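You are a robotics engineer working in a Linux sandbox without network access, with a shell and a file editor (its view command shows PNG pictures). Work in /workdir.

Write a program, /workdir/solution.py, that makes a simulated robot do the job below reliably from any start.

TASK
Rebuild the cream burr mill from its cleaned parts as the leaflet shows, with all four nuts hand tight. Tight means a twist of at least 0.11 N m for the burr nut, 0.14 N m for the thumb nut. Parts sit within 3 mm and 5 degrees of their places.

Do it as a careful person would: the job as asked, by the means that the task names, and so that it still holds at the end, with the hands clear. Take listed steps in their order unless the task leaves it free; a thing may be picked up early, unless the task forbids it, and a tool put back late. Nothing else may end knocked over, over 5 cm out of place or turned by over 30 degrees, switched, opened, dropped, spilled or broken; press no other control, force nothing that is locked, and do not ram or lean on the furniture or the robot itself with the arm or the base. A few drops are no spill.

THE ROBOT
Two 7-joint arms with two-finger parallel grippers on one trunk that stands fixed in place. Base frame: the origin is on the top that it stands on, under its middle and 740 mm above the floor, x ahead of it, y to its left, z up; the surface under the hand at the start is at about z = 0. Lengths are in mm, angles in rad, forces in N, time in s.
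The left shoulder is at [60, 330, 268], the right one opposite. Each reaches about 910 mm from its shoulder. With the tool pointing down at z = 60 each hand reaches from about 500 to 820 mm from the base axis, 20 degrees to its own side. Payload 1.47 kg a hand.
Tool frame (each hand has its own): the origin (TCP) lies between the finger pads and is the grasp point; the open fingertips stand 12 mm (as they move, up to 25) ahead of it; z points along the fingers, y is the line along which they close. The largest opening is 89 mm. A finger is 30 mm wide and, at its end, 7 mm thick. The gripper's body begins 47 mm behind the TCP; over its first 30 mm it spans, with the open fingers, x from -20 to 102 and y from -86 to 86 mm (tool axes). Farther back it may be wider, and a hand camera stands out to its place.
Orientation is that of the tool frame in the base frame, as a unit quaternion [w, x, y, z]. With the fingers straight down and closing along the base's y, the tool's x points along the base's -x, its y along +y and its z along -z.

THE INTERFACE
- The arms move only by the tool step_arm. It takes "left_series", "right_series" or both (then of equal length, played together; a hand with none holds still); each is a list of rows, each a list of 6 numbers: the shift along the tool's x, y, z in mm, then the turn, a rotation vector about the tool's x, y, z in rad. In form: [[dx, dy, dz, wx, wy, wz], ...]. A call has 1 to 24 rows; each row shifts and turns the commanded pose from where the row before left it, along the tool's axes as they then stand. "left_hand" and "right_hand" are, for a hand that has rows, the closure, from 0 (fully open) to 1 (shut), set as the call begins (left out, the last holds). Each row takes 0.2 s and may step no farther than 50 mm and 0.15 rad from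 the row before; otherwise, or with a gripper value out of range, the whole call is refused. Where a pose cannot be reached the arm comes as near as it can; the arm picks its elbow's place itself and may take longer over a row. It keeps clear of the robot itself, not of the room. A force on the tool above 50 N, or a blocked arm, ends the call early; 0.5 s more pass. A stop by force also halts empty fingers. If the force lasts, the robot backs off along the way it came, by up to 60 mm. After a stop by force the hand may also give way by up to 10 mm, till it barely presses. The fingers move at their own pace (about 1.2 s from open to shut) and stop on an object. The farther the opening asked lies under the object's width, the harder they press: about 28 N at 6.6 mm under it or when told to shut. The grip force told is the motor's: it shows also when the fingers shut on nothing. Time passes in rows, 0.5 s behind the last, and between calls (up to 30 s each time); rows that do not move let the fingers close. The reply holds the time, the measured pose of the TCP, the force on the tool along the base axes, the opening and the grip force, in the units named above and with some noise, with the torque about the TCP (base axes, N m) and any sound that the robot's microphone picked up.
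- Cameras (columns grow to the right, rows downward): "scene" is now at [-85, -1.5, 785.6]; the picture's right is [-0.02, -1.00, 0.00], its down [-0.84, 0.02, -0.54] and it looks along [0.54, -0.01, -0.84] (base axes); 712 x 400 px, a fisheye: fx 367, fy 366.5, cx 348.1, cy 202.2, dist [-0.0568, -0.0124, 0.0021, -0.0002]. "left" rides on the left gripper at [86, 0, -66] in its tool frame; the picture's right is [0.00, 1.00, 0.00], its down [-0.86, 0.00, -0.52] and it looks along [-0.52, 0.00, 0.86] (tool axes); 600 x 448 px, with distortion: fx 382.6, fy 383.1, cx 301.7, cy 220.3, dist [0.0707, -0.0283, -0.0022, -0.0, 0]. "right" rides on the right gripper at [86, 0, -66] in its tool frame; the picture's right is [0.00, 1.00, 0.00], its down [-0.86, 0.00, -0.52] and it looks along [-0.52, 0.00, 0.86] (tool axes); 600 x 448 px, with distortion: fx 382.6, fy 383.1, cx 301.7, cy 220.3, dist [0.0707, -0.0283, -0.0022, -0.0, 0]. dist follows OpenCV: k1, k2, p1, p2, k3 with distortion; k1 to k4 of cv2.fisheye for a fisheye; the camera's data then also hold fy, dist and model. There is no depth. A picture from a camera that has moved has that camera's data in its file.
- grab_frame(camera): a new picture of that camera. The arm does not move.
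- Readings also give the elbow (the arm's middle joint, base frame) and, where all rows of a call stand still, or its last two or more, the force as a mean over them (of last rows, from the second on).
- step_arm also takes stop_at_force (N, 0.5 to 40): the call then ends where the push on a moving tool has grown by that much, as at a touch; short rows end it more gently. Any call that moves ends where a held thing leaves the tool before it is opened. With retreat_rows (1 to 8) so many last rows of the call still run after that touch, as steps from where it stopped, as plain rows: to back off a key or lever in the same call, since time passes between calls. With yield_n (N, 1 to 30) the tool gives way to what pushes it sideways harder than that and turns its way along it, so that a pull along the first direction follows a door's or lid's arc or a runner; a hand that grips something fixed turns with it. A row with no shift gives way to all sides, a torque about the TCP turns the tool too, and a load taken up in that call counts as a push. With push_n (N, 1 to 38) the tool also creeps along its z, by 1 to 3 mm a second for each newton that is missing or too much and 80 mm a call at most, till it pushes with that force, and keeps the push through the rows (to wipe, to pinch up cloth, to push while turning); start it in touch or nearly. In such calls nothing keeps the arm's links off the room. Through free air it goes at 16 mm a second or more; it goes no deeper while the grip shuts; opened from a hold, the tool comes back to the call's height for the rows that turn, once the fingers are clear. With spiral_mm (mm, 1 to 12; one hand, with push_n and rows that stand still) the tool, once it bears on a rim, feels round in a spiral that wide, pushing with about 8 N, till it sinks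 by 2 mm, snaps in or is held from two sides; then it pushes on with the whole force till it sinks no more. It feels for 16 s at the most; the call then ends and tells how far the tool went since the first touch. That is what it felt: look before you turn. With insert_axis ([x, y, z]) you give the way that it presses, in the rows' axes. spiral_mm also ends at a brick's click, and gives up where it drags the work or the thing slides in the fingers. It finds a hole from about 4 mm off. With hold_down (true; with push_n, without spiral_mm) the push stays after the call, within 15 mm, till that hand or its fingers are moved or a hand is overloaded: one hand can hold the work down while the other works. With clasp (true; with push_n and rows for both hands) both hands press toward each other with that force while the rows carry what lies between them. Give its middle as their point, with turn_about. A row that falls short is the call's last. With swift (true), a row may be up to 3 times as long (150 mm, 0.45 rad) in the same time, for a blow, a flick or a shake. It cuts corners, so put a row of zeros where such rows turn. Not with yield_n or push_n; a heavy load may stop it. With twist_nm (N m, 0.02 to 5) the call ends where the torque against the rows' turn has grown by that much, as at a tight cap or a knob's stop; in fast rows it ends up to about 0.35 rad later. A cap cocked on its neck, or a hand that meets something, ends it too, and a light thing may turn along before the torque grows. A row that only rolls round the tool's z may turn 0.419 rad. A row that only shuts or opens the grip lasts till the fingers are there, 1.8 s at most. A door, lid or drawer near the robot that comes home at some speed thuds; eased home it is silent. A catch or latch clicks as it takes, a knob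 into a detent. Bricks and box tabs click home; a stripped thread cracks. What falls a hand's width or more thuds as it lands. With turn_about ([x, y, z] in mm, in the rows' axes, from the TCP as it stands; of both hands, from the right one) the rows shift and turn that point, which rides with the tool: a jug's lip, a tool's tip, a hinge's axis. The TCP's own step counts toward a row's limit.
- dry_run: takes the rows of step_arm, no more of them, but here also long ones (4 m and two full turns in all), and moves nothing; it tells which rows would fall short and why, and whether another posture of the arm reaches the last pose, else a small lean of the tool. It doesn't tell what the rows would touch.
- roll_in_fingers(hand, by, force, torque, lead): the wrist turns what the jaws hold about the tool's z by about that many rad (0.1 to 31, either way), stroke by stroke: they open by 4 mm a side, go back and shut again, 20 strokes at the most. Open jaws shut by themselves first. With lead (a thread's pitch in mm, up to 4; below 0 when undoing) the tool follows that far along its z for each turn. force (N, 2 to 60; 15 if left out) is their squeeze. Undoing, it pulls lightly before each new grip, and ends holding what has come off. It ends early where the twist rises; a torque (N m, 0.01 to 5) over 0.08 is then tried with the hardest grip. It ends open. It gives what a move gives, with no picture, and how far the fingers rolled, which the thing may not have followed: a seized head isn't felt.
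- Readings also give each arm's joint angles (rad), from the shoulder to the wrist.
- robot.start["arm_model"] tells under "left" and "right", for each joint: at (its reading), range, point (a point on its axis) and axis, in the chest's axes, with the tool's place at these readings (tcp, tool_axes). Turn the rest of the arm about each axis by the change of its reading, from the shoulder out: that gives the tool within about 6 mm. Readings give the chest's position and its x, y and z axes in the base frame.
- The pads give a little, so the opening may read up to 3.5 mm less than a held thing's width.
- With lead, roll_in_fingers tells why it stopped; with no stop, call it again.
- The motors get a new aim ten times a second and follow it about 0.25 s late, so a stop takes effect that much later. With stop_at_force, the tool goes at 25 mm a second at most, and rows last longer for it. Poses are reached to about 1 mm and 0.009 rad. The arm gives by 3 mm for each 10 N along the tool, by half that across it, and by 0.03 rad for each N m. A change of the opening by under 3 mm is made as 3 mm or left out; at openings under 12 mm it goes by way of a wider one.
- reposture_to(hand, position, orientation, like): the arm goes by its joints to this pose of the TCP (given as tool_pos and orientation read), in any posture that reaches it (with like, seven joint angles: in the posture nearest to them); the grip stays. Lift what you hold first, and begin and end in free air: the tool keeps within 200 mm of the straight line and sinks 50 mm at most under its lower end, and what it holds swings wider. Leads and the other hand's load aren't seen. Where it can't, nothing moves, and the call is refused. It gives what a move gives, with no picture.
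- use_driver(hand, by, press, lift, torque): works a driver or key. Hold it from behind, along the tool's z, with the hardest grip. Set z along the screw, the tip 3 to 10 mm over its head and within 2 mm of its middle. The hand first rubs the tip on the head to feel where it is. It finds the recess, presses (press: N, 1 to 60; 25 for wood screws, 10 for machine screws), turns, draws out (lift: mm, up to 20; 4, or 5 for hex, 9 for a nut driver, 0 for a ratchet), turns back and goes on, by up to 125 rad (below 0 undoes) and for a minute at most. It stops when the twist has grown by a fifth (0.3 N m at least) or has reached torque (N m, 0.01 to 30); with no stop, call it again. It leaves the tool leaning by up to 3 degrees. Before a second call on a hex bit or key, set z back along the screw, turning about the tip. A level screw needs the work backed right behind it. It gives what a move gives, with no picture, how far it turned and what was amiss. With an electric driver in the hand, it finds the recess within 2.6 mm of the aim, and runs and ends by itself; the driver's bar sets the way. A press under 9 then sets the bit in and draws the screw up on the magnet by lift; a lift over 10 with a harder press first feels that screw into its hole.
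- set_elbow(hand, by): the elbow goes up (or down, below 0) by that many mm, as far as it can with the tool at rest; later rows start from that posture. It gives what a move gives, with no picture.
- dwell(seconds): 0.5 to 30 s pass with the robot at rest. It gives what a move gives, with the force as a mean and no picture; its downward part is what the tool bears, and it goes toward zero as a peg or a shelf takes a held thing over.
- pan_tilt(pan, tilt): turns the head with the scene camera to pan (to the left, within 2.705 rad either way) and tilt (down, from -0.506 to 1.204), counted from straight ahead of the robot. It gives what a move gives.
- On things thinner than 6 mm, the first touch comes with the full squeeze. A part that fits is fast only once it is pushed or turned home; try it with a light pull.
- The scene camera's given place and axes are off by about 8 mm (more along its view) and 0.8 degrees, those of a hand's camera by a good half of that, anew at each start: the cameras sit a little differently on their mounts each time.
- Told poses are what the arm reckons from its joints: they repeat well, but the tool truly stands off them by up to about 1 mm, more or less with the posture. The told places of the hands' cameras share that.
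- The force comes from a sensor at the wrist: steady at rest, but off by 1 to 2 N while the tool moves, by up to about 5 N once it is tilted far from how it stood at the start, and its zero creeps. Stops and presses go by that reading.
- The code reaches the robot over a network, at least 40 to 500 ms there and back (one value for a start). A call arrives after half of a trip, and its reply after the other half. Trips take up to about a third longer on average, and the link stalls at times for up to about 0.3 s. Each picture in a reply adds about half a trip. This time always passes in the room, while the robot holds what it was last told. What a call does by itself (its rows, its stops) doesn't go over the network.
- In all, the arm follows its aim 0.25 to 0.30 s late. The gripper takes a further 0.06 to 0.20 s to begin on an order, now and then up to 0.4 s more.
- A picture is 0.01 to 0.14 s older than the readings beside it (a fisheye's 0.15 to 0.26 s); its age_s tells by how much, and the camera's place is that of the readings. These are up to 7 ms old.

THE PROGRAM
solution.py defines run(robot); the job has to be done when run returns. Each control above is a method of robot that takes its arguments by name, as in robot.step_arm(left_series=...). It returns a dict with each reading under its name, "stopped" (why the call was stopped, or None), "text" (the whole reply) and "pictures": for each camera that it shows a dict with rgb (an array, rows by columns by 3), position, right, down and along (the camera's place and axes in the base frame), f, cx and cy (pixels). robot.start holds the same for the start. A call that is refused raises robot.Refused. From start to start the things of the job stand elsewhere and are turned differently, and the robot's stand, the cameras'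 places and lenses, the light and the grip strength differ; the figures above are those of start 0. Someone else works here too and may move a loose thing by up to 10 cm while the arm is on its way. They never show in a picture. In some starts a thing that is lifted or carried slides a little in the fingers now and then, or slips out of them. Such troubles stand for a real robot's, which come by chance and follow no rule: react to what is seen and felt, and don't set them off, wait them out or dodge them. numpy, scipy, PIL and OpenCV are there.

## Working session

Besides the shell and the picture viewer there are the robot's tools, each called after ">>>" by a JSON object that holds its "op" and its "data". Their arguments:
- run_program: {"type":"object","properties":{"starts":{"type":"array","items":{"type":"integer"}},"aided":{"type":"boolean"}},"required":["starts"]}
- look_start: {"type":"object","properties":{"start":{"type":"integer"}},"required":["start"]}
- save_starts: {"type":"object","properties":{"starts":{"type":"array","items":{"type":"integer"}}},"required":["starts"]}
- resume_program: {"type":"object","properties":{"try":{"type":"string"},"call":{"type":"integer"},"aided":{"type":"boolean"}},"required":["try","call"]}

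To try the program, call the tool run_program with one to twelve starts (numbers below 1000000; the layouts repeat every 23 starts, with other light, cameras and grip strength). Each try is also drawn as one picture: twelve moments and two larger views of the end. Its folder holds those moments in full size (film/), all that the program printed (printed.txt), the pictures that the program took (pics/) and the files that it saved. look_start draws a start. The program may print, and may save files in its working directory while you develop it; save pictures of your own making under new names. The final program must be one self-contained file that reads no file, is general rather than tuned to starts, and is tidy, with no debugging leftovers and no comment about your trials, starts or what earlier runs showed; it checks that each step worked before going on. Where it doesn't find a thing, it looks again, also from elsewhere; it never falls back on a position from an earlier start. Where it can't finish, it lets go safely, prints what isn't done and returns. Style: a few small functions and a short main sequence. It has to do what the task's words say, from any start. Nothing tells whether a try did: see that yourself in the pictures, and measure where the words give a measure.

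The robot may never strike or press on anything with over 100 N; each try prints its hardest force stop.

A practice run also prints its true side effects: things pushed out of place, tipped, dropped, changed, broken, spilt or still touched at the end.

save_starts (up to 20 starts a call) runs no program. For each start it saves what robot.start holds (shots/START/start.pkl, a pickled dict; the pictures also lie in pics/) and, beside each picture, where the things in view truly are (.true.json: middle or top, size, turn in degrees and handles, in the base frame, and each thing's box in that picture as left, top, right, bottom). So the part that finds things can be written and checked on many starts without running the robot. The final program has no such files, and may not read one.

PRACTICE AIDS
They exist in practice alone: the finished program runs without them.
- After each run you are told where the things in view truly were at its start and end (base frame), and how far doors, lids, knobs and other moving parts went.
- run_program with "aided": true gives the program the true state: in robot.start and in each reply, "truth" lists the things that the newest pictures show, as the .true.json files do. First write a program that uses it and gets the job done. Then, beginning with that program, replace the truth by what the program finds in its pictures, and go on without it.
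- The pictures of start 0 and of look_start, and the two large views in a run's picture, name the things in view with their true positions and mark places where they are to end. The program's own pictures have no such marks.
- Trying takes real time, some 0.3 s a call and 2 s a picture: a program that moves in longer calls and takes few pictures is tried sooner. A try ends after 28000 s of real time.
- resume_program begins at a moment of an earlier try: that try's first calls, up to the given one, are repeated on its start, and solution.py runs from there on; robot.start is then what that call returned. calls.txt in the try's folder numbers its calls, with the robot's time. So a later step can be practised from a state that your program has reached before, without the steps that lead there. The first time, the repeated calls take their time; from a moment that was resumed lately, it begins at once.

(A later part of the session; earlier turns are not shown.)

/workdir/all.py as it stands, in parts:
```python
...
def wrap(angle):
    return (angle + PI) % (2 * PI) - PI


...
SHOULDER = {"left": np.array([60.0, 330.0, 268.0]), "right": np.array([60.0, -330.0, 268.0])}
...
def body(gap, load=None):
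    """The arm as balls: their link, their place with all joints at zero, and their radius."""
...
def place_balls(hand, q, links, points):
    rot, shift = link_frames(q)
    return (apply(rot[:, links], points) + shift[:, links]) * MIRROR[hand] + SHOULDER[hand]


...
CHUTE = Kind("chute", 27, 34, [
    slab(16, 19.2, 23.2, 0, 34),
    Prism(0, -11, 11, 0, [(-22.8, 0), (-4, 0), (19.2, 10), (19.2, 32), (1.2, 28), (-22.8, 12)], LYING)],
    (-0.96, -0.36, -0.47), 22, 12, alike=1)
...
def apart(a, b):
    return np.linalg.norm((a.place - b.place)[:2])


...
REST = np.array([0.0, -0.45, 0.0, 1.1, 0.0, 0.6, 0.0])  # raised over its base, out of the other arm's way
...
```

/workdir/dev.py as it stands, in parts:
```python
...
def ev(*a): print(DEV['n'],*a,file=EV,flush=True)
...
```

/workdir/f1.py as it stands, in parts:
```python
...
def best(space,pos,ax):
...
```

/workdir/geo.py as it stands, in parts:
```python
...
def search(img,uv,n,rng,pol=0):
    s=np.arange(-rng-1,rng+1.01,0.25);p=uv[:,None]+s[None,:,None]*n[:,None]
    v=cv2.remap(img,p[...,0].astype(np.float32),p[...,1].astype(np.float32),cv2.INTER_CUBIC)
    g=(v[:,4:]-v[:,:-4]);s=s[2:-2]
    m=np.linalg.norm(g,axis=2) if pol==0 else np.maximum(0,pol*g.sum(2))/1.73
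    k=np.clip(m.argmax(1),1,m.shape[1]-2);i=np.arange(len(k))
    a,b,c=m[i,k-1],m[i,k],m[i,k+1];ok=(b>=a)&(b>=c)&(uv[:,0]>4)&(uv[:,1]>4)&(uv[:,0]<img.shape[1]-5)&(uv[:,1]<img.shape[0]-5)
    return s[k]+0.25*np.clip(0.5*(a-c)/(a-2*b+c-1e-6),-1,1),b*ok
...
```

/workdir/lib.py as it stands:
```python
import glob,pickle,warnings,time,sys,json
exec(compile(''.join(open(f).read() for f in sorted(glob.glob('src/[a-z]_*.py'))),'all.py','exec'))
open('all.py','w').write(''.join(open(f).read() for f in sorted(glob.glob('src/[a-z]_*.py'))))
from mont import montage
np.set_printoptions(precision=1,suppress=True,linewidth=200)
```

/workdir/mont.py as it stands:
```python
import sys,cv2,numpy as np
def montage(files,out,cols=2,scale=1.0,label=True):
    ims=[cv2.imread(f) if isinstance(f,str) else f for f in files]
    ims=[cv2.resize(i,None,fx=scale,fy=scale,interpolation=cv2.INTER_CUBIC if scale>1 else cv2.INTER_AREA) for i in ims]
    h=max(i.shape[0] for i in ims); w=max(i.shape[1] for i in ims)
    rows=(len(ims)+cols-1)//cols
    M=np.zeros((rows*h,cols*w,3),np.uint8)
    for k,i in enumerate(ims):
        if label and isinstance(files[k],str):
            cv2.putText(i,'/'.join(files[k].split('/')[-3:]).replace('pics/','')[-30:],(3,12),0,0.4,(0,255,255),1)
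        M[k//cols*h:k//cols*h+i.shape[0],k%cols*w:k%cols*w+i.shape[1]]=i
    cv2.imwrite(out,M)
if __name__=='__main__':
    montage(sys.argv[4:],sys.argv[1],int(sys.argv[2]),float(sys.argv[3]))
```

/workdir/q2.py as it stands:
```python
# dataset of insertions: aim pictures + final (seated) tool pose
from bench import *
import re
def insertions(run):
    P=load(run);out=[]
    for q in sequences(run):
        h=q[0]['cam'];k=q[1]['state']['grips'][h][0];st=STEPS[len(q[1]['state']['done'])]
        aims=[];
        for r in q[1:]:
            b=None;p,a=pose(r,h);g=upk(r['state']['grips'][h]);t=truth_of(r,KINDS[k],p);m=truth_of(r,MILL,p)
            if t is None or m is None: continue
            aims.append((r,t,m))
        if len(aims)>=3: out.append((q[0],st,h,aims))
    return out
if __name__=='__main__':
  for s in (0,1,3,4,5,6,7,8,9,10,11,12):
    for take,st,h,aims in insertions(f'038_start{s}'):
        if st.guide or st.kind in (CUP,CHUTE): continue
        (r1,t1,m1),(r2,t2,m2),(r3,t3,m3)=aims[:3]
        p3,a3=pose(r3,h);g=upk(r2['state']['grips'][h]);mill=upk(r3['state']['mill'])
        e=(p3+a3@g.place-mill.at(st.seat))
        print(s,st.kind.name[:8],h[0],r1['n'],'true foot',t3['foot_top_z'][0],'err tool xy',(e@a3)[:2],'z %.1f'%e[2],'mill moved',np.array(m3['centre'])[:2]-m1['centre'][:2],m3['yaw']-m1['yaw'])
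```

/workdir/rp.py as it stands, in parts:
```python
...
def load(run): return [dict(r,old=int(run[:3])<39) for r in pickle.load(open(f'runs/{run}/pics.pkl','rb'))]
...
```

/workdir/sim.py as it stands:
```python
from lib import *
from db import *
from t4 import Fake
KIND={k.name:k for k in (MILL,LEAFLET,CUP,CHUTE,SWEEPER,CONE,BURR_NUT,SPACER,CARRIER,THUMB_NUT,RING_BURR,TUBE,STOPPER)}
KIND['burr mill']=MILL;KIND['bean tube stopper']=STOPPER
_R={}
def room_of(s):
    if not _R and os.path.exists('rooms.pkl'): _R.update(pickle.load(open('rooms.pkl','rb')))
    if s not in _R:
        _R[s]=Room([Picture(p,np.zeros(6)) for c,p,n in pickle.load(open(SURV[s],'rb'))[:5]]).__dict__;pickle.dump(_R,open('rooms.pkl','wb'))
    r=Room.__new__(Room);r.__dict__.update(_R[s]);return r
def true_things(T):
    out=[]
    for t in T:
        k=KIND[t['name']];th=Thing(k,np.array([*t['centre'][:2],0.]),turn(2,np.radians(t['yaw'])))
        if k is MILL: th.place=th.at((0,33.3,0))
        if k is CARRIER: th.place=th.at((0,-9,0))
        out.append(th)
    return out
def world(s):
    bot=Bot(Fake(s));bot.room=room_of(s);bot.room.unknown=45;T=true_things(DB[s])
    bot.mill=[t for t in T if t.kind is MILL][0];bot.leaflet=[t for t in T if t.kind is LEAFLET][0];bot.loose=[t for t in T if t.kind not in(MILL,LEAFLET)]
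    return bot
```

```bash
cd /workdir; cat > q18.py <<'E'
from lib import *
R=[d for d in pickle.load(open('dry_all.pkl','rb')) if 'meet' in d['why']]
P=np.array([d['p'] for d in R]);A=np.array([d['ax'] for d in R]);G=np.array([d['gap'] for d in R]);Q=np.array([d['ql'] for d in R])
l,pts,rad=body(89);k=(l>=1)&(l<=2);O=place_balls('left',Q,l[k],pts[k]);Or=rad[k];Ol=l[k]
c=SHOULDER['left']
def handballs(x):
    B=[]
    def add(xx,yy,zz,r,ky=0):
        for s in (1,-1): B.append(np.stack([0*G+xx,s*(yy+ky*G),0*G+zz,0*G+r],1))
    add(*x[0:4]);add(*x[4:8]);add(*x[8:13]);add(*x[13:18]);add(*x[18:22])
    return np.stack(B,1)
def model(x,parts=False):
    B=handballs(x);W=P[:,None]+np.einsum('nij,nkj->nki',A,B[...,:3]);r=B[...,3]
    h=np.hypot(W[...,0]-c[0],W[...,1]-c[1])
    g0=np.hypot(np.maximum(h-49*0,0),np.maximum(W[...,2]-x[22],0))-49-r
    g1=np.hypot(np.maximum(h-x[23],0),np.maximum(W[...,2]-x[24],0))-r
    g2=(np.linalg.norm(W[:,:,None]-O[:,None],axis=-1)-Or-np.where(Ol==1,x[25],x[26])).min(-1)-r
    g=np.stack([g0,g1,g2],-1).reshape(len(P),-1)
    return (g.min(1),g.argmin(1)) if parts else g.min(1)
x0=np.array([90,12,-75,35, -40,12,-95,35, 0,35,-60,38,.4, 0,12,0,25,.5, 3,20,-120,50, 268,66,60,0,0.])
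rng=np.random.default_rng(0);best=None
for t in range(8):
    f=least_squares(lambda x:np.r_[model(x),(x-x0)*.02],x0+rng.normal(size=len(x0))*np.where(np.abs(x0)>1,8,0)*(t>0),loss='soft_l1',f_scale=1.5)
    if best is None or f.cost<best.cost: best=f
    print(f.cost)
x=best.x;np.set_printoptions(precision=2);print(x);g,w=model(x,True)
print(np.percentile(g,[0,1,5,25,50,75,95,99,100]));print(Counter(zip((w//6).tolist(),(w%3).tolist())))
for i in np.argsort(-np.abs(g))[:40]:
    d=R[i];print(f"{g[i]:5.1f} ball {w[i]//6} obs {w[i]%3} z {d['z']} a {d['a']:5.2f} pitch {d['pitch']:5.2f} rel {wrap(d['yaw']-d['a']):5.2f} gap {d['gap']:3.0f} r {d['r']:5.1f} q1rel {wrap(-d['ql'][0]-d['a']):5.2f} {d['why'][19:]}")
E
python3 q18.py
```

```text
2872.8620389411385
2875.0842553929397
2873.1653459178456
2878.0481054729544
2873.080536638147
2872.7779455109608
2873.0822567082214
2873.441400564053
[ 105.96   17.75  -85.81   17.5   -41.89    9.47 -101.46   35.79    1.15   43.16  -54.97   34.05    0.31   -3.44    5.19    7.11   29.07    0.5     8.2    20.92 -171.69   51.13  282.82   63.12
   66.47   -2.84   -8.16]
[-17.22 -11.64  -7.75  -2.91   0.03   2.87   7.12  10.45  23.11]
Counter({(2, 0): 210, (0, 0): 166, (1, 0): 112, (2, 1): 89, (2, 2): 58, (3, 1): 46, (0, 2): 45, (4, 2): 24, (1, 2): 6, (4, 0): 4, (3, 0): 1})
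 23.1 ball 2 obs 0 z 200 a -0.48 pitch  0.00 rel  1.41 gap  40 r 161.0 q1rel -0.54 the robot's body
-17.2 ball 2 obs 1 z 22 a -1.10 pitch -0.25 rel -1.20 gap  40 r 118.0 q1rel  0.10 the robot's body
-15.6 ball 2 obs 1 z 22 a -1.05 pitch  0.00 rel -1.06 gap  65 r 128.0 q1rel -0.68 the robot's body
-14.5 ball 2 obs 1 z 22 a -1.05 pitch -0.29 rel -1.31 gap  65 r 132.0 q1rel -0.68 the robot's body
-13.5 ball 2 obs 1 z 22 a -0.93 pitch  0.10 rel  2.09 gap  78 r 126.0 q1rel -0.09 the robot's body
 13.4 ball 0 obs 0 z 200 a -1.02 pitch  0.00 rel -0.01 gap  78 r 184.0 q1rel -0.71 the other arm
-12.9 ball 2 obs 0 z 250 a -1.55 pitch  0.00 rel -1.88 gap  78 r 127.0 q1rel  0.50 the other arm
-12.1 ball 3 obs 1 z 35 a -1.30 pitch  0.55 rel  2.84 gap  65 r  90.0 q1rel  0.28 the robot's body
-12.0 ball 2 obs 1 z 22 a -1.04 pitch -0.57 rel -1.20 gap  40 r 112.0 q1rel  1.46 the robot's body
 11.8 ball 2 obs 0 z 200 a -1.05 pitch  0.00 rel -1.71 gap  65 r 157.0 q1rel -0.68 the other arm
-11.7 ball 2 obs 0 z 250 a -1.24 pitch  0.00 rel  1.33 gap  78 r 132.0 q1rel  0.22 the other arm
-11.6 ball 0 obs 2 z 160 a -1.19 pitch  0.00 rel  1.07 gap  25 r 123.0 q1rel  0.15 the other arm
-11.5 ball 3 obs 1 z 35 a -1.30 pitch  0.51 rel  2.85 gap  65 r  90.0 q1rel  0.28 the robot's body
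-11.2 ball 2 obs 1 z 22 a -0.47 pitch -0.26 rel -1.11 gap  78 r 128.0 q1rel -0.53 the robot's body
-11.2 ball 0 obs 2 z 160 a -1.19 pitch  0.00 rel  0.99 gap  25 r 131.0 q1rel  0.15 the other arm
-11.1 ball 0 obs 2 z 160 a -1.19 pitch  0.00 rel  1.07 gap  25 r 124.0 q1rel  0.15 the other arm
-11.1 ball 2 obs 0 z 250 a -0.92 pitch  0.00 rel  1.96 gap  40 r 116.0 q1rel -0.11 the other arm
 10.9 ball 2 obs 0 z 200 a -0.63 pitch  0.00 rel  1.23 gap  65 r 152.0 q1rel -0.50 the other arm
 10.9 ball 0 obs 0 z 160 a -1.02 pitch  0.00 rel -0.02 gap  78 r 182.0 q1rel -0.71 the other arm
 10.8 ball 0 obs 2 z 250 a -0.80 pitch  0.00 rel  0.16 gap  25 r 250.0 q1rel  1.69 the other arm
 10.6 ball 3 obs 1 z 75 a -0.52 pitch  0.57 rel -2.79 gap  25 r 114.0 q1rel -0.52 the robot's body
-10.6 ball 2 obs 1 z 22 a -0.92 pitch  0.26 rel  1.93 gap  40 r 125.0 q1rel -0.11 the robot's body
 10.6 ball 2 obs 0 z 200 a -0.63 pitch  0.00 rel  1.48 gap  65 r 157.0 q1rel -0.50 the other arm
-10.6 ball 3 obs 1 z 75 a -1.16 pitch  0.27 rel  2.31 gap  65 r 110.0 q1rel  0.14 the robot's body
-10.5 ball 2 obs 1 z 22 a -1.52 pitch  0.00 rel -1.22 gap  25 r 131.0 q1rel  0.40 the robot's body
 10.4 ball 0 obs 0 z 250 a -0.44 pitch  0.00 rel  0.66 gap  25 r 116.0 q1rel -0.58 the other arm
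 10.3 ball 2 obs 0 z 200 a -0.40 pitch  0.00 rel  1.22 gap  65 r 151.0 q1rel -0.63 the other arm
 10.3 ball 2 obs 0 z 250 a -0.53 pitch  0.00 rel -2.50 gap  65 r 112.0 q1rel -0.49 the other arm
-10.2 ball 0 obs 0 z 250 a -1.57 pitch  0.00 rel -0.20 gap  78 r 126.0 q1rel  0.55 the other arm
 10.2 ball 2 obs 0 z 200 a -0.63 pitch  0.00 rel  1.10 gap  65 r 146.0 q1rel -0.50 the other arm
-10.1 ball 2 obs 2 z 200 a -1.58 pitch  0.00 rel -0.91 gap  25 r 139.0 q1rel  0.56 the other arm
 10.1 ball 0 obs 0 z 22 a -0.37 pitch  0.00 rel -0.56 gap  65 r 164.0 q1rel  0.10 the robot's body
 10.0 ball 4 obs 2 z 22 a -1.04 pitch -0.09 rel -0.77 gap  40 r 159.0 q1rel  1.46 the other arm
-10.0 ball 2 obs 0 z 250 a -1.24 pitch  0.00 rel  1.27 gap  78 r 132.0 q1rel  0.22 the other arm
-10.0 ball 0 obs 2 z 160 a -0.74 pitch  0.00 rel  0.95 gap  25 r 140.0 q1rel  0.21 the other arm
-10.0 ball 2 obs 1 z 22 a -0.92 pitch  0.43 rel  1.76 gap  40 r 130.0 q1rel -0.11 the robot's body
 10.0 ball 0 obs 0 z 22 a -1.10 pitch  0.00 rel -0.75 gap  40 r 138.0 q1rel  0.10 the robot's body
  9.9 ball 2 obs 0 z 200 a -1.05 pitch  0.00 rel -1.39 gap  65 r 155.0 q1rel -0.68 the other arm
  9.9 ball 2 obs 0 z 200 a -0.49 pitch  0.00 rel -2.00 gap  78 r 149.0 q1rel -0.53 the other arm
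 -9.6 ball 3 obs 1 z 75 a -1.16 pitch  0.43 rel  2.10 gap  65 r 117.0 q1rel  0.14 the robot's body
```

```bash
cd /workdir; cat show.sh lg.sh; grep -H "left the tool\|thud" runs/038_start*/ev.txt | cut -c1-200; ls runs/038_start0; tail -5 runs/038_start0/printed.txt; for s in 0 1 3 4 5 6 7 8 9 10 11 12; do echo $s $(grep -c " took" runs/038_start$s/ev.txt); done
```

```text
#!/bin/bash
# show.sh RUN step nlines [grep -v pattern]
echo == $1 step $2; awk -v S="STEP $2 " 'index($0,S){c++} /STEP/&&!index($0,S)&&c{exit} c' runs/$1/ev.txt | grep -v "${4:-spot\|took}" | cut -c1-${W:-120} | head -$3
#!/bin/bash
# lg.sh RUN from to
awk -v a=$2 -v b=$3 '$1>=a && $1<=b' runs/$1/log.txt | grep -v grab_frame | sed "s/q \[[^]]*\]//; s/step_arm//; s/_series'//; s/'//g; s/the force on the tool changed by as much as was asked.*/touch/; s/stop_at_force/sf/" | cut -c1-${W:-200}
runs/038_start0/ev.txt:389 ! step_arm stopped in row 4 (right hand): the held thing left the tool
runs/038_start0/ev.txt:389   x set_down the arm did not keep to its way (stopped in row 4 (right hand): the held thing left the tool; the commanded pose is now the measured one)
runs/038_start0/ev.txt:389   x carry_out the arm did not keep to its way (stopped in row 4 (right hand): the held thing left the tool; the commanded pose is now the measured one)
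runs/038_start11/ev.txt:426 ! step_arm stopped in row 3 (right hand): the held thing left the tool
runs/038_start3/ev.txt:371 ! step_arm stopped in row 2 (left hand): the held thing left the tool
runs/038_start7/ev.txt:217 ! step_arm stopped in row 2 (right hand): the held thing left the tool
calls.txt
ev.txt
film
film.png
log.txt
pics
pics.pkl
printed.txt
solution.py
states.pkl
sweeper wheel: it does not go in; trying again
sweeper wheel: it does not go in; trying again
cone burr: the arm did not keep to its way (stopped in row 4 (right hand): the held thing left the tool; the commanded pose is now the measured one); trying again
cone burr: it is not to be seen; trying again
The mill is rebuilt.
0 21
1 1
3 9
4 9
5 4
6 9
7 4
8 5
9 11
10 9
11 11
12 17
```

```bash
cd /workdir; for x in "0 389" "11 426" "3 371" "7 217"; do set -- $x; echo "== start $1"; awk -v n=$2 '$1>=n-12 && $1<=n+45' runs/038_start$1/ev.txt | cut -c1-130 | head -22; ./lg.sh 038_start$1 $(($2-2)) $(($2+1)) | cut -c1-220; done; grep -n "slid" -i runs/038_start*/log.txt | head
```

```text
== start 0
389 ! step_arm stopped in row 4 (right hand): the held thing left the tool
389   x set_down the arm did not keep to its way (stopped in row 4 (right hand): the held thing left the tool; the commanded pose 
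389   x carry_out the arm did not keep to its way (stopped in row 4 (right hand): the held thing left the tool; the commanded pose
391   x check_grip it is not in the fingers
391   x set_down it is not in the fingers
391   x recover it is not in the fingers
391 STEP 3 cone burr t=650 real=874
391   x carry_out it is not to be seen
406 STEP 3 cone burr t=671 real=890
406  take right pitch 0.0 cost 0.3 [362.7  13.2]
410   spot 2.9 e(2.7,-3.1,0.0) 0.27/1.00 c0.95
412   spot 0.9 e(3.5,-3.5,0.0) 0.25/1.00 c0.83
415   spot 2.9 e(1.1,-1.9,0.0) 0.28/1.00 c0.73
418  took 30.8 27.7 [3.  0.3 1. ]
424   grip [ 0.  -0.1  0.1] t0 e(-1.3,-1.7,0.1) TILT1 0.28/0.66
424   mill [-0.3  0.1  0. ] e(0.3,-1.3,0.0) y-0.1 0.54/0.57 seat [0.  0.  1.1]
426   grip [-0.   0.1 -0.1] t0 e(-0.4,-2.2,-0.3) TILT1 0.28/0.67
426   mill [ 0.1 -0.   0. ] e(0.4,-1.3,0.0) y-0.1 0.53/0.57 seat [0.  0.  1.2]
428   lower [ -0.1  -0.1 169.1] F [-0.7 -0.5  0.3]
430   lower [ -1.2  -0.7 139. ] F [0.  0.3 1.2]
431   grip [ 0.1 -0.  -2.8] t0 e(-0.3,-2.0,-2.8) TILT3 0.20/0.71
434   seat [0.2 0.3 0.8] t3 e(0.5,0.6,0.4) 0.25/1.00
387 643.3  {right: (4, [63.23, 3.11, 4.67, 0.02, -0.0, 0.02])} [ 10.9 125.8 183.4] F [ 0.   0.1 -0.7] Tz 0.01 gap 31.2 27.3  
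388 644.7  {right: (4, [64.03, 4.12, 19.92, 0.03, -0.0, 0.03])} [229.6  57.4 145.1] F [-0.1 -0.1 -0.8] Tz 0.01 gap 31.2 27.3  
389 646.3  {right: (4, [61.95, 7.41, 32.83, 0.02, -0.0, 0.04])} [259.9  97.1  95.8] F [0.  0.1 0.2] Tz 0.01 gap 20.7 0.1  stopped in row 4 (right hand): the held thing left the tool
390 648.8  {right: (8, [1.82, -2.3, -26.03, -0.23, 0.02, -0.73])} [258.8 106.2 120.6] F [-0.1 -0.2 -0.2] Tz 0.0 gap 23.6 0.0  
== start 11
415 STEP 6 spacer t=645 real=838
415  take right pitch 0.0 cost 0.0 [260.  25.]
418   spot 0.2 e(0.2,1.2,0.0) 0.60/1.00 c0.48
420   spot 0.3 e(-0.1,1.4,0.0) 0.54/1.00 c0.25
423   spot 0.2 e(-0.0,1.2,0.0) 0.38/1.00 c0.11
426 ! step_arm stopped in row 3 (right hand): the held thing left the tool
428 Traceback (most recent call last):
428 TRUTH [('burr mill', [0.0, 171.0], 0), ('dosing cup', [14.0, 66.0], 0), ('chute', [74.0, 110.0], 2), ('sweeper wheel', [125.0,
428 END real=850 cpu=35
424 653.5  {right: (1, [0.0, 0.0, 0.0, 0.0, 0.0, 0.0]), right_hand: 0.9550561797752809} [260.3  30.9  28.8] F [0.  0.  0.2] Tz 0.01 gap 12.8 21.3  
426 656.1  {right: (4, [0.0, -0.2, -70.14, 0.0, 0.0, 0.0]), sf: 10} [260.1  30.9  79.3] F [0.  0.1 0.2] Tz 0.01 gap 4.8 0.1  stopped in row 3 (right hand): the held thing left the tool
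427 657.1  {right: (1, [0.0, 0.0, 0.0, 0.0, 0.0, 0.0]), right_hand: 0.8561797752808988} [260.   30.8  79.2] F [0.  0.2 0.2] Tz 0.01 gap 12.8 0.1  
== start 3
363   spot 0.7 e(-0.5,-0.1,0.0) 0.63/1.00 c0.43
365   spot 0.6 e(-0.1,0.4,0.0) 0.65/1.00 c0.27
368   spot 0.3 e(-0.3,0.5,-0.0) 0.52/1.00 c0.19
371 ! step_arm stopped in row 2 (left hand): the held thing left the tool
373 Traceback (most recent call last):
373 TRUTH [('burr mill', [0.0, 171.0], 0), ('dosing cup', [14.0, 66.0], 0), ('chute', [74.0, 110.0], 2), ('sweeper wheel', [125.0,
373 END real=790 cpu=32
369 601.8  {left: (1, [0.0, 0.0, 0.0, 0.0, 0.0, 0.0]), left_hand: 0.9550561797752809} [ 323.1 -294.4   29.2] F [-0.2 -0.1  0.2] Tz 0.0 gap 13.3 23.5  
371 603.6  {left: (4, [-0.2, -0.03, -69.74, 0.0, 0.0, 0.0]), sf: 10} [ 323.2 -294.6   60.5] F [-0.4  0.2  0. ] Tz 0.0 gap 4.1 0.1  stopped in row 2 (left hand): the held thing left the tool
372 604.9  {left: (1, [0.0, 0.0, 0.0, 0.0, 0.0, 0.0]), left_hand: 0.8640449438202247} [ 323.1 -294.3   60.1] F [-0.3  0.1  0.1] Tz 0.0 gap 12.1 0.0  
== start 7
208   spot 0.7 e(-1.5,-0.9,0.0) 0.39/1.00 c0.90
210   spot 0.5 e(-1.3,-0.5,0.0) 0.35/1.00 c0.97
214   spot 0.7 e(-2.0,-0.5,0.0) 0.26/1.00 c0.89
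217 ! step_arm stopped in row 2 (right hand): the held thing left the tool
219 Traceback (most recent call last):
219 TRUTH [('burr mill', [0.0, 171.0], 0), ('dosing cup', [14.0, 66.0], 0), ('chute', [74.0, 110.0], 2), ('sweeper wheel', [125.0,
219 END real=402 cpu=38
215 400.2  {right: (1, [0.0, 0.0, 0.0, 0.0, 0.0, 0.0]), right_hand: 0.7415730337078652} [514.4 -73.3  25.5] F [-0.7 -0.1 -0.3] Tz 0.01 gap 31.7 23.3  
217 402.8  {right: (4, [-0.18, 0.26, -69.85, 0.0, 0.0, 0.0]), sf: 10} [514.6 -73.6  54.4] F [-0.4  0.3 -0.4] Tz 0.0 gap 22.9 0.2  stopped in row 2 (right hand): the held thing left the tool
218 404.3  {right: (1, [0.0, 0.0, 0.0, 0.0, 0.0, 0.0]), right_hand: 0.6528089887640449} [514.5 -73.4  54.4] F [-0.2  0.4 -0.8] Tz 0.0 gap 30.7 0.0  
```

```bash
cd /workdir; cat > q19.py <<'E'
from rp import *
for s in (11,3,7):
    t=[l for l in open(f'runs/038_start{s}/ev.txt') if 'TRUTH' in l][0]
    T=eval(t.split('TRUTH')[1]);print(s,[x for x in T if x[2]>5])
P=load('038_start0')
for r in P:
    if 389<=r['n']<=412: print(r['n'],r['tag'],[(t['name'],np.round(t['centre']).tolist(),t['tilt'],t['foot_top_z']) for t in r['now'].get('truth',[]) if 'cone' in t['name']])
E
python3 q19.py; ls runs/038_start3/film; cat runs/038_start3/calls.txt | tail -4
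```

```text
11 []
3 []
7 []
397 photograph [('cone burr', [363.0, 16.0, 10.0], 0, [0.0, 20.0])]
404 photograph [('cone burr', [363.0, 16.0, 10.0], 0, [0.0, 20.0])]
406 photograph [('cone burr', [363.0, 16.0, 10.0], 0, [0.0, 20.0])]
410 spotted [('cone burr', [363.0, 16.0, 10.0], 0, [0.0, 20.0])]
412 spotted [('cone burr', [363.0, 16.0, 10.0], 0, [0.0, 20.0])]
00_0s.png
01_13s.png
02_47s.png
03_72s.png
04_104s.png
05_129s.png
06_200s.png
07_251s.png
08_313s.png
09_390s.png
10_541s.png
11_607s.png
370 601.8 s grab_frame
371 603.6 s step_arm
372 604.9 s step_arm
373 607.1 s step_arm
```

View /workdir/runs/038_start3/film.png

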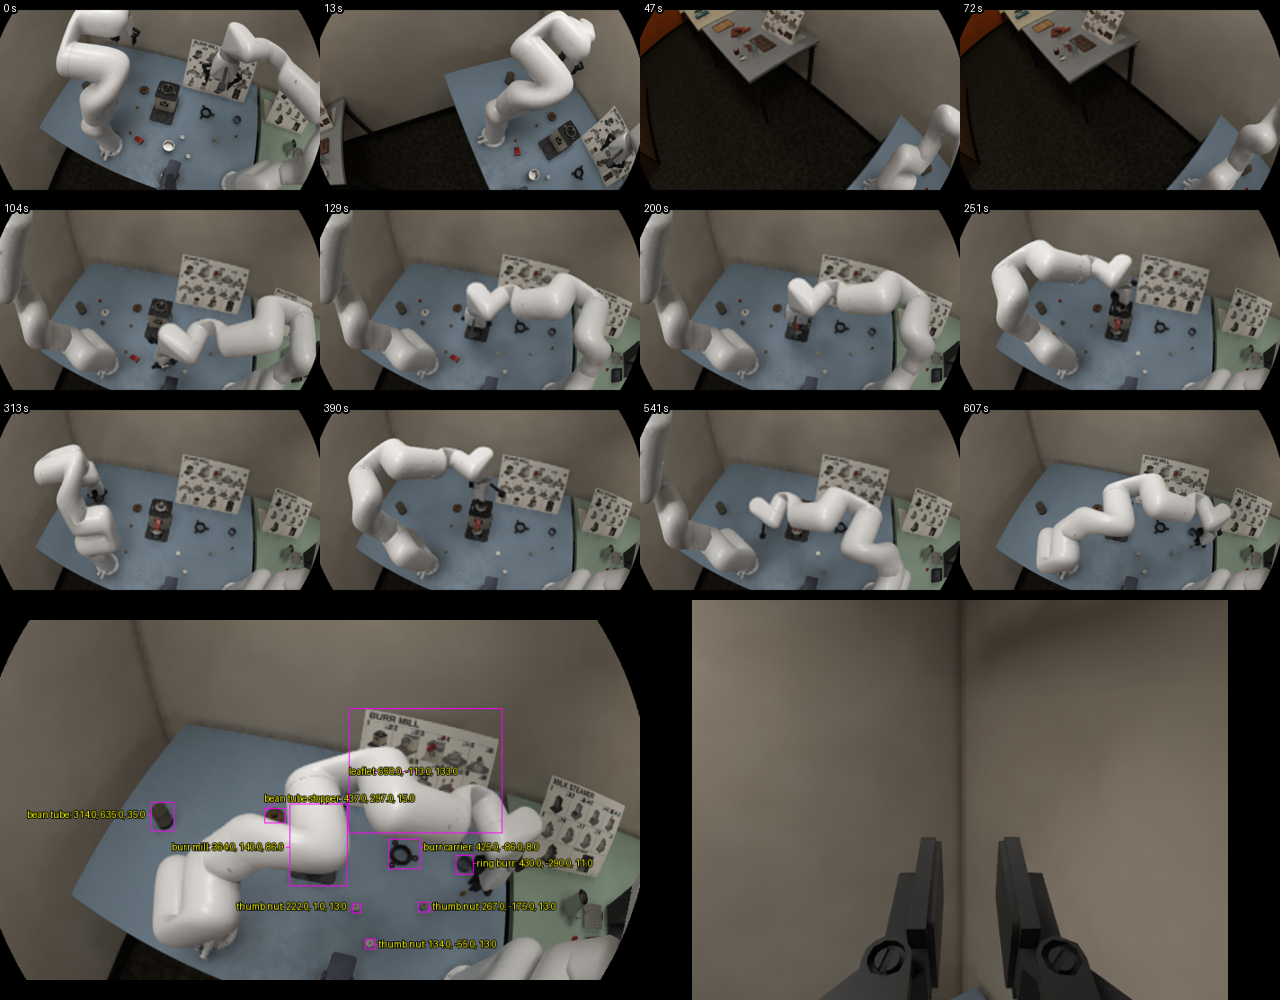

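```bash
cd /workdir; cat ed.py; cat t4.py | head -40
python3 - <<'E'
from lib import *
for q2 in (-.45,):
    q=REST.copy();l,p,r=body(89);B=place_balls('right',q[None],l,p)[0]-SHOULDER['right']*(1,1,0)
    for k in range(8): print(k,B[l==k].min(0),B[l==k].max(0))
E
```

```text
def sub(f,a,b):
    f=f if '/' in f or f.endswith('.py') else [x for x in __import__('glob').glob('/workdir/src/'+f+'_*.py')][0]
    s=open(f).read();assert s.count(a)==1,(f,a,s.count(a));open(f,'w').write(s.replace(a,b))
def redef(f,name,new,indent=''):
    import re,glob
    f=f if f.endswith('.py') else glob.glob('/workdir/src/'+f+'_*.py')[0]
    s=open(f).read();m=re.search(r'^'+indent+r'def '+name+r'\(.*?\n(?=\n*(?:'+(indent+'[^ \n]|' if indent else '')+r'[^ \n]|\Z))',s,re.S|re.M);assert m,name
    open(f,'w').write(s[:m.start()]+new.strip('\n')+'\n'+s[m.end():] if new else s[:m.start()]+s[m.end():].lstrip('\n'))
from lib import *
class Fake:
    class Refused(Exception): pass
    def __init__(s,k):
        s.start=pickle.load(open(f'shots/{k}/start.pkl','rb'));s.n=0
    def reposture_to(s,hand,position,orientation,like):
        s.n+=1;return {'stopped':None,hand+'_tool_pos':position,hand+'_orientation':orientation,hand+'_joint angles':like}
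if __name__=='__main__':
  for k in range(12):
    bot=Bot(Fake(k));bot.room=Room([Picture(p,np.zeros(6)) for n,p,_ in pickle.load(open(f'runs/010_start{k}/pics.pkl','rb'))])
    bot.look=lambda c:None
    t=time.time()
    print(k,[bot.space(h).clearance(bot.joints(h)[None]) for h in HANDS],end=' ')
    try: print(len(photograph(bot,table_cells(bot.room))),bot.robot.n,round(time.time()-t,1))
    except Trouble as e: print(e)
0 [ 0.  0. 18.] [  0.   0. 258.]
1 [  0.  30. 268.] [  0.  60. 268.]
2 [-82.6  -8.  260.8] [  3.5  76.  439.1]
3 [-82.2 -70.  472.6] [-80.6  30.  554.4]
4 [-86.2 -75.  589.8] [-16.6   0.  766.4]
5 [  1.6 -55.  790.2] [ 68.1 -20.  877.8]
6 [ 36.2 -20.  874.1] [121.6  45.  973. ]
7 [151.3 -68.5 951.5] [ 280.1   68.5 1088.8]
```

```bash
cd /workdir; cat q3.py; echo ----; cat q4.py; echo ----; cat q13.py; echo ---; cat q11.py
```

```text
from q2 import *
import os
def data():
    if os.path.exists('/tmp/ins.pkl'): return pickle.load(open('/tmp/ins.pkl','rb'))
    D=[]
    for s in (0,1,3,4,5,6,7,8,9,10,11,12):
        for take,st,h,aims in insertions(f'038_start{s}'):
            D.append((s,take,STEPS.index(st),h,aims))
    pickle.dump(D,open('/tmp/ins.pkl','wb'));return D
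TOP=Kind('mill',62,171,MILL.prisms[1:-1],alike=1)
class NearThing(Thing):
    lo=110
    def edges(s,eye,fineness=1.):
        p,a=Thing.edges(s,eye,fineness);k=p[:,2]>s.lo;return p[k],a[k]
    def moved(s,by): t=Thing.moved(s,by);return NearThing(t.kind,t.place,t.axes)
def views(aims,h):
    out=[]
    for r,_,_ in aims[:2]:
        b,p=botat(r);p=close_look(b,h,b.held(h));out+=screened([p],[b.held(h)]+b.mounted)
    return b,out
if __name__=='__main__':
  R=[]
  for s,take,i,h,aims in data():
    st=STEPS[i]
    if st.guide or st.kind in (CUP,CHUTE,CONE): continue
    (r1,t1,m1),(r2,t2,m2),(r3,t3,m3)=aims[:3]
    if t3['foot_top_z'][0]>st.rest+2 or np.abs(np.array(m3['centre'])-m1['centre']).max()>1: continue
    p3,a3=pose(r3,h);g=upk(r1['state']['grips'][h]);ref=p3+a3@g.place
    b,V=views(aims,h);row=[]
    for cls,zp,vs in ((Thing,.7,V),(Thing,0,V),(NearThing,0,V),(NearThing,.7,V),(NearThing,0,V[1:]),(NearThing,3,V)):
        m=fitted(cls(MILL,b.mill.place,b.mill.axes),vs,np.array([3,3,zp,0,0,.03]),(4,2.5,1.5))
        e=(ref-m.at(st.seat))@a3;row+=[e[0],e[1],m.place[2]]
    R.append(row);print(s,st.kind.name[:6],h[0],np.array(row))
  R=np.array(R);np.set_printoptions(precision=2);print(R.mean(0));print(R.std(0))
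----
from q3 import *
R=[];G=[]
for s,take,i,h,aims in data():
    st=STEPS[i]
    if st.guide or st.kind in (CUP,CHUTE,CONE): continue
    (r1,t1,m1),(r2,t2,m2),(r3,t3,m3)=aims[:3]
    if t3['foot_top_z'][0]>st.rest+2 or np.abs(np.array(m3['centre'])-m1['centre']).max()>1: continue
    p3,a3=pose(r3,h);g=upk(r1['state']['grips'][h]);ref=p3+a3@g.place
    b,V=views(aims,h);row=[]
    for cls,zp,vs in ((Thing,3,V),(NearThing,3,V),(NearThing,3,V[1:]),(NearThing,3,V[:1])):
        m=fitted(cls(MILL,b.mill.place,b.mill.axes),vs,np.array([3,3,zp,0,0,.03]),(4,2.5,1.5,1.5))
        e=(ref-m.at(st.seat))@a3;row+=[e[0],e[1],m.place[2]]
    R.append(row);G.append((s,h,st.kind.name))
R=np.array(R);np.set_printoptions(precision=2)
for j in range(4):
    x,y,z=R[:,3*j:3*j+3].T
    print(j,'z',z.mean().round(2),z.std().round(2),[(k,(x+k*z).mean().round(2),(x+k*z).std().round(2)) for k in (0,.5,.7,.9)],'y',y.mean().round(2),y.std().round(2))
import collections
D=collections.defaultdict(list)
for g,r in zip(G,R): D[g[:2]].append(f'{g[2][:2]} {r[3]+.75*r[5]:.1f}/{r[5]:.1f}')
for k,v in D.items(): print(k,v)
----
# in-hand tracking benchmark
from bench import *
import collections
def regrip(P,i):
    r=P[i];h=r['cam'];b,p=botat(r);b.grips[h]=upk(P[i+1]['state']['grips'][h]);t=b.held(h);t=Thing(t.kind,t.place*(1,1,0),turn(2,t.yaw))
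    p=close_look(b,h,t);t=best_stance(p,t,around(p.project(t.middle),12)) if t.kind is not CARRIER else spotted(b,h,t,12);b.holds(h,t);return b.grips[h],support(p,t)[0]
if __name__=='__main__':
  N=collections.Counter()
  for s in map(int,sys.argv[2:]):
    run=f'{sys.argv[1]}_start{s}';P=load(run);seen=Counter()
    for i,r in enumerate(P[:-1]):
        h=r['cam']
        if r['tag']=='take' and P[i+1]['state']['grips'][h]:
            g,s0=regrip(P,i);seen[g.kind]+=1
            if seen[g.kind]>2: continue
            p0,a0=pose(r,h);t0=truth_of(r,g.kind,p0);c0=(np.array(t0['centre'])-p0)@a0
            for j,x in enumerate(P[i+1:i+5]):
                if x['tag']!='check_grip': break
                b,p=botat(x);b.grips[h]=g;t=b.held(h);p=close_look(b,h,t);tr=truth_of(x,g.kind,t.place)
                if tr is None: continue
                p1,a1=pose(x,h);true=(np.array(tr['centre'])-p1)@a1-c0;moved=np.abs(true).max()>2.2 or abs(tr['tilt']-np.degrees(t.tilt))>3
                u=as_shown(p,t);N['n']+=1
                if u is not t or moved: print(s,x['n'],g.kind.name,'true',true,tr['tilt'],'est',(u.middle-t.middle)@a1,'t%.0f'%np.degrees(u.tilt),'sup0 %.2f now %.2f new %.2f'%(s0,support(p,t)[0],support(p,u)[0]))
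                if j==0:
                    up=t.moved((0,0,4,0,0,0));u=as_shown(p,up);N['syn']+=1
                    if np.linalg.norm(u.place-t.place)>1.5 and not moved: print('   SYN',s,x['n'],g.kind.name,(u.place-t.place)@a1,'sup %.2f %.2f'%(support(p,t)[0],support(p,u)[0]))
  print(N)
---
# spotted vs joint-fit reference
from bench import *
import collections
th,dm,B,GG=pickle.load(open('/tmp/fit.pkl','rb'))
D=collections.defaultdict(list)
for s in (0,3,4,6,7,8,9,10,11,12):
    run=f'038_start{s}';P=load(run);seen=Counter()
    for i,r in enumerate(P[:-1]):
        h=r['cam']
        if r['tag']=='take' and all(x['tag']=='spotted' for x in P[i-3:i]) and P[i+1]['state']['grips'][h]:
            b,p=botat(r);b.grips[h]=upk(P[i+1]['state']['grips'][h]);t=b.held(h);t=Thing(t.kind,t.place*(1,1,0),turn(2,t.yaw));seen[t.kind]+=1
            c=[g for g in GG if g[0]==(run,h) and g[1]==t.kind.name and np.linalg.norm(g[2]-t.place)<8]
            if not c or seen[t.kind]>3: continue
            ref=Thing(t.kind,*min(c,key=lambda g:np.linalg.norm(g[2]-t.place))[2:]);row=[]
            for x,reach in zip(P[i-3:i],(25,25,6)):
                bb,pp=botat(x);t=spotted(bb,h,t,reach);e=(t.place-ref.place)@downward(np.arctan2(-b.pose(h)[1][0,1],b.pose(h)[1][1,1]));row+=[e[0],e[1],support(close_look(bb,h,t),t)[0]]
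            tr=truth_of(P[i-1],t.kind,t.place)
            D[t.kind.name].append(row+[np.degrees(wrap((t.yaw-np.radians(tr['yaw']))*t.kind.alike)/t.kind.alike)*(t.kind.alike<24)])
np.set_printoptions(precision=2)
for k,v in D.items(): v=np.array(v);print(k,len(v),'\n mean',v.mean(0),'\n maxabs',np.abs(v).max(0),'min sup',v[:,2::3].min(0))
```

```bash
cd /workdir; cat q2.py | head -30; time python3 q4.py
```

```text
# dataset of insertions: aim pictures + final (seated) tool pose
from bench import *
import re
def insertions(run):
    P=load(run);out=[]
    for q in sequences(run):
        h=q[0]['cam'];k=q[1]['state']['grips'][h][0];st=STEPS[len(q[1]['state']['done'])]
        aims=[];
        for r in q[1:]:
            b=None;p,a=pose(r,h);g=upk(r['state']['grips'][h]);t=truth_of(r,KINDS[k],p);m=truth_of(r,MILL,p)
            if t is None or m is None: continue
            aims.append((r,t,m))
        if len(aims)>=3: out.append((q[0],st,h,aims))
    return out
if __name__=='__main__':
  for s in (0,1,3,4,5,6,7,8,9,10,11,12):
    for take,st,h,aims in insertions(f'038_start{s}'):
        if st.guide or st.kind in (CUP,CHUTE): continue
        (r1,t1,m1),(r2,t2,m2),(r3,t3,m3)=aims[:3]
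        p3,a3=pose(r3,h);g=upk(r2['state']['grips'][h]);mill=upk(r3['state']['mill'])
        e=(p3+a3@g.place-mill.at(st.seat))
        print(s,st.kind.name[:8],h[0],r1['n'],'true foot',t3['foot_top_z'][0],'err tool xy',(e@a3)[:2],'z %.1f'%e[2],'mill moved',np.array(m3['centre'])[:2]-m1['centre'][:2],m3['yaw']-m1['yaw'])
0 z -0.39 0.84 [(0, np.float64(0.36), np.float64(0.97)), (0.5, np.float64(0.16), np.float64(0.75)), (0.7, np.float64(0.08), np.float64(0.71)), (0.9, np.float64(0.0), np.float64(0.71))] y -0.09 0.41
1 z -0.09 0.61 [(0, np.float64(-0.04), np.float64(0.89)), (0.5, np.float64(-0.09), np.float64(0.79)), (0.7, np.float64(-0.1), np.float64(0.78)), (0.9, np.float64(-0.12), np.float64(0.79))] y -0.07 0.38
2 z -0.09 0.62 [(0, np.float64(-0.11), np.float64(0.92)), (0.5, np.float64(-0.15), np.float64(0.8)), (0.7, np.float64(-0.17), np.float64(0.79)), (0.9, np.float64(-0.19), np.float64(0.79))] y -0.02 0.41
3 z -0.09 0.68 [(0, np.float64(-0.03), np.float64(0.88)), (0.5, np.float64(-0.07), np.float64(0.79)), (0.7, np.float64(-0.09), np.float64(0.79)), (0.9, np.float64(-0.11), np.float64(0.81))] y -0.13 0.39
(0, 'left') ['sw 0.4/-0.3', 'sw 0.5/-0.4', 'sw -1.7/-0.5', 'sw -0.5/-0.3', 'bu -0.6/-0.2', 'th -1.2/-0.7']
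(0, 'right') ['sp 0.3/-0.1', 'sp -2.0/0.8', 'th -0.1/-0.0', 'th 0.7/0.8']
(3, 'left') ['sw -0.3/0.1', 'bu 0.4/0.3', 'sp -0.6/-0.1']
(3, 'right') ['sp -1.7/0.2']
(4, 'left') ['sw -0.5/-1.3', 'sw -0.2/-1.2', 'sw -0.4/-1.2', 'sw 0.6/-1.0', 'sw -0.3/-1.0', 'sw -0.2/-1.1']
(6, 'left') ['sw -0.6/0.4', 'bu 1.2/0.7']
(7, 'right') ['sw -0.5/-0.1']
(8, 'right') ['sw -0.3/0.5']
(9, 'right') ['sw -1.4/0.6', 'bu 0.5/1.3']
(10, 'left') ['sw 0.5/-0.5', 'sw 0.6/-0.4', 'sw 0.9/-0.8', 'sw 0.2/-0.2', 'sw 0.9/-0.6', 'sw 0.9/-0.5']
(11, 'left') ['sw -1.0/-0.5']
(11, 'right') ['bu -0.1/0.3', 'sp -0.1/-0.2', 'sp 0.5/-0.0']
(12, 'left') ['sw 0.0/0.7', 'sw -0.3/0.0', 'sp 0.4/0.3', 'sp -0.1/0.9', 'bu 0.6/0.5', 'th -0.7/0.1', 'th -0.1/0.1', 'th 0.8/0.3']
(12, 'right') ['bu 1.2/0.4', 'sp -1.5/-0.2']
real	0m15.359s
user	0m13.436s
sys	0m1.054s
```

```bash
cd /workdir; python3 q3.py | tail -2; cat bench.py | head -30
```

```text
[ 0.34 -0.08 -0.26  0.32 -0.09  0.   -0.06 -0.06  0.   -0.04 -0.06 -0.08 -0.11  0.01  0.   -0.05 -0.07 -0.09]
[0.95 0.41 0.6  0.93 0.4  0.   0.82 0.37 0.   0.86 0.37 0.44 0.84 0.4  0.   0.89 0.38 0.62]
# held sequences from aided runs: (run, hand, kind, [records]) with true in-hand pose
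from rp import *
import glob,os
TN={'stopper':'bean tube stopper','mill':'burr mill'}
def truth_of(rec,kind,near):
    c=[x for x in rec['now'].get('truth') or [] if x['name']==TN.get(kind.name,kind.name)]
    return min(c,key=lambda x:np.linalg.norm(np.array(x['centre'])-near)) if c else None
def sequences(run):
    P=load(run);out=[];cur={}
    for i,r in enumerate(P):
        h=r['cam']
        if h not in HANDS: continue
        if r['tag']=='take': cur[h]=[r];out.append(cur[h])
        elif r['tag']=='check_grip' and h in cur and r['state']['grips'][h]: cur[h].append(r)
    return [s for s in out if len(s)>1]
def pose(rec,h):
    n=rec['now'];w,x,y,z=n[h+'_orientation'];return np.array(n[h+'_tool_pos']),Rotation.from_quat([x,y,z,w]).as_matrix()
if __name__=='__main__':
  for run in sorted(glob.glob('runs/'+sys.argv[1]+'_*')):
    run=os.path.basename(run)
    for s in sequences(run):
        h=s[0]['cam'];k=KINDS[s[1]['state']['grips'][h][0]];L=[]
        for r in s[:3]:
            p,a=pose(r,h);t=truth_of(r,k,p)
            if t: L.append((r['n'],(np.array(t['centre'])-p)@a,t['tilt'],r['now'][h+'_finger_gap']))
        if len(L)>1 and np.abs(L[1][1]-L[0][1]).max()>1.5 or len(L)>1 and L[1][2]>1: print(run,k.name,[(n,np.round(c-L[0][1],1).tolist(),t,g) for n,c,t,g in L])
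    print(run,len(sequences(run)))
```

```bash
cd /workdir; cat > q20.py <<'E'
import re,glob,sys,collections
D=collections.defaultdict(list)
for f in sorted(glob.glob(f'runs/{sys.argv[1]}_start*/ev.txt')):
    k=None;cur=None
    for l in open(f):
        if 'STEP' in l: k=re.sub(r' t=.*','',l.split(' ',3)[3]).strip()
        m=re.search(r'lower \[(.*?)\]',l)
        if m:
            if cur is None: cur=[];D[k].append(cur)
            cur.append(m.group(1).split()[-1])
        else: cur=None
for k,v in D.items(): print(k,' | '.join('>'.join(c) for c in v))
E
python3 q20.py 038
```

```text
dosing cup 14.3 | 14.3 | 18.7>11.9 | 14. | 14.2 | 14.7 | 13. | 13.2 | 13.3 | 14.4 | 16.8>15.6
chute 77.2>76.4 | 78.5>77.4>76.9 | 80.6>79.2>78.1 | 107.5>80.3>78.9 | 76.8 | 76.6 | 76.4 | 77.3>76.4 | 76.4 | 99.9>76.8 | 101.2>77.1>76.8 | 90.3>89.5>89.7 | 99.9>76.9 | 101.>76.9 | 96.5>76.5 | 98.8>76.4 | 76.9 | 77.4>76. | 91.8>90.7>74.9 | 79.7>78.>77.8 | 79.8>77.6>76.2 | 89.8>75.4 | 79.6>78.7>78.1 | 79.7>78.4>77.4 | 75.3
sweeper wheel 159.2>126.1 | 126.3 | 141.4>125.4 | 158.5>124.9 | 169.7>125.3 | 145.6>125.2 | 156.4>125.2 | 170.4>125.6 | 126.5 | 165.5>124.3 | 157.>124. | 125.5 | 124.3 | 124.7 | 124.6 | 145.>123.9 | 124.6 | 124.5 | 157.4>123.9 | 125. | 152.8>124. | 158.1>123.9 | 124.6 | 124.7 | 124.5 | 124.8 | 124.5 | 124.7 | 131.5>125. | 125.4 | 125.7 | 126. | 158.1>124.4 | 170.>125.3 | 169.6>124.5 | 168.5>124.1 | 169.3>124.2 | 169.>124.9 | 126. | 141.7>124.6 | 169.4>124.6 | 124.5 | 169.4>124.7 | 169.4>124.7 | 168.7>123.7 | 124.8 | 169.4>124.8 | 124.2 | 168.9>124.6 | 169.2>124.4 | 124.9 | 124.9 | 170.6>126.6 | 164.2>125.3 | 126.2 | 171.2>125.5 | 160.1>125.8 | 171.3>126.7>126.9
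cone burr 169.1>139. | 139.6 | 158.3>138.7 | 170.6>138.4 | 170.1>138.1 | 176.1>145.3>145.1 | 176.4>147.4>147.3 | 176.5>146.>146.7 | 171.1>164.4>163.7 | 167.7>163.9>163. | 169.>163.8>153.7 | 171.2>139.1
burr nut 169.2>166.8 | 167.1 | 170.8>165.9 | 170.8>167.3 | 171.>167.6 | 171.2>167.7 | 169.4>169.1>167.8 | 169.6>169.4>168.6
spacer 144.8>124. | 155.9>124.6 | 133.1>123. | 157.>125. | 145.2>125. | 125.1 | 124.9 | 157.1>124.9 | 125. | 155.5>124.6 | 157.>125.2 | 157.8>125.3 | 157.5>124.4
burr carrier 158.7>156.3>150.4 | 159.>148.8>143.9 | 159.2>141.5 | 142.8>141.5
thumb nut 155.6>148.9 | 156.9>148.7 | 157.8>148.7 | 156.8>149.8 | 156.7>149.8 | 157.6>148.8
ring burr 146.6 | 146.9
bean tube 157.5 | 165.3
stopper 222.7 | 219.3
```

```bash
cd /workdir; cat db.py; python3 - <<'E'
from sim import *
print(sorted(DB))
for a in (1,5,8,9):
    if a+23 in DB:
        A,B=true_things(DB[a]),true_things(DB[a+23]);print(a,[(t.kind.name[:4],np.round(min(apart(t,u) for u in B if u.kind is t.kind),1)) for t in A])
T=true_things(DB[1]);c=[t for t in T if t.kind is CHUTE][0];d=c.place-SHOULDER['right'];print(c.place,np.degrees(c.yaw),np.degrees(np.arctan2(d[1],d[0])))
E
```

```text
import pickle,os,numpy as np
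SURV={s:f'runs/{"011" if s==5 else "012" if s<12 else "014"}_start{s}/pics.pkl' for s in range(23)}
if os.path.exists('db.pkl'): DB=pickle.load(open('db.pkl','rb'))
else:
    from lay import things
    DB={}
    for s in range(23):
        T=things(s)
        for c,p,n in pickle.load(open(SURV[s],'rb')):
            for t in n.get('truth') or []:
                if not any(t['name']==o['name'] and np.abs(np.subtract(t['centre'],o['centre'])).max()<3 for o in T): T.append(t)
        DB[s]=T
    pickle.dump(DB,open('db.pkl','wb'))
def mill_pose(T):
    m=[t for t in T if t['name']=='burr mill'][0];a=np.radians(m['yaw'])
    return np.array([m['centre'][0]-33*np.sin(a),m['centre'][1]+33*np.cos(a),0]),a
if __name__=='__main__':
    for s in DB: print(s,len(DB[s]),end='; ')
    print([t for t in DB[2] if t['name']=='leaflet'])
[0, 1, 2, 3, 4, 5, 6, 7, 8, 9, 10, 11, 12, 13, 14, 15, 16, 17, 18, 19, 20, 21, 22]
[  51. -231.    0.] 117.0 95.1944289077348
```

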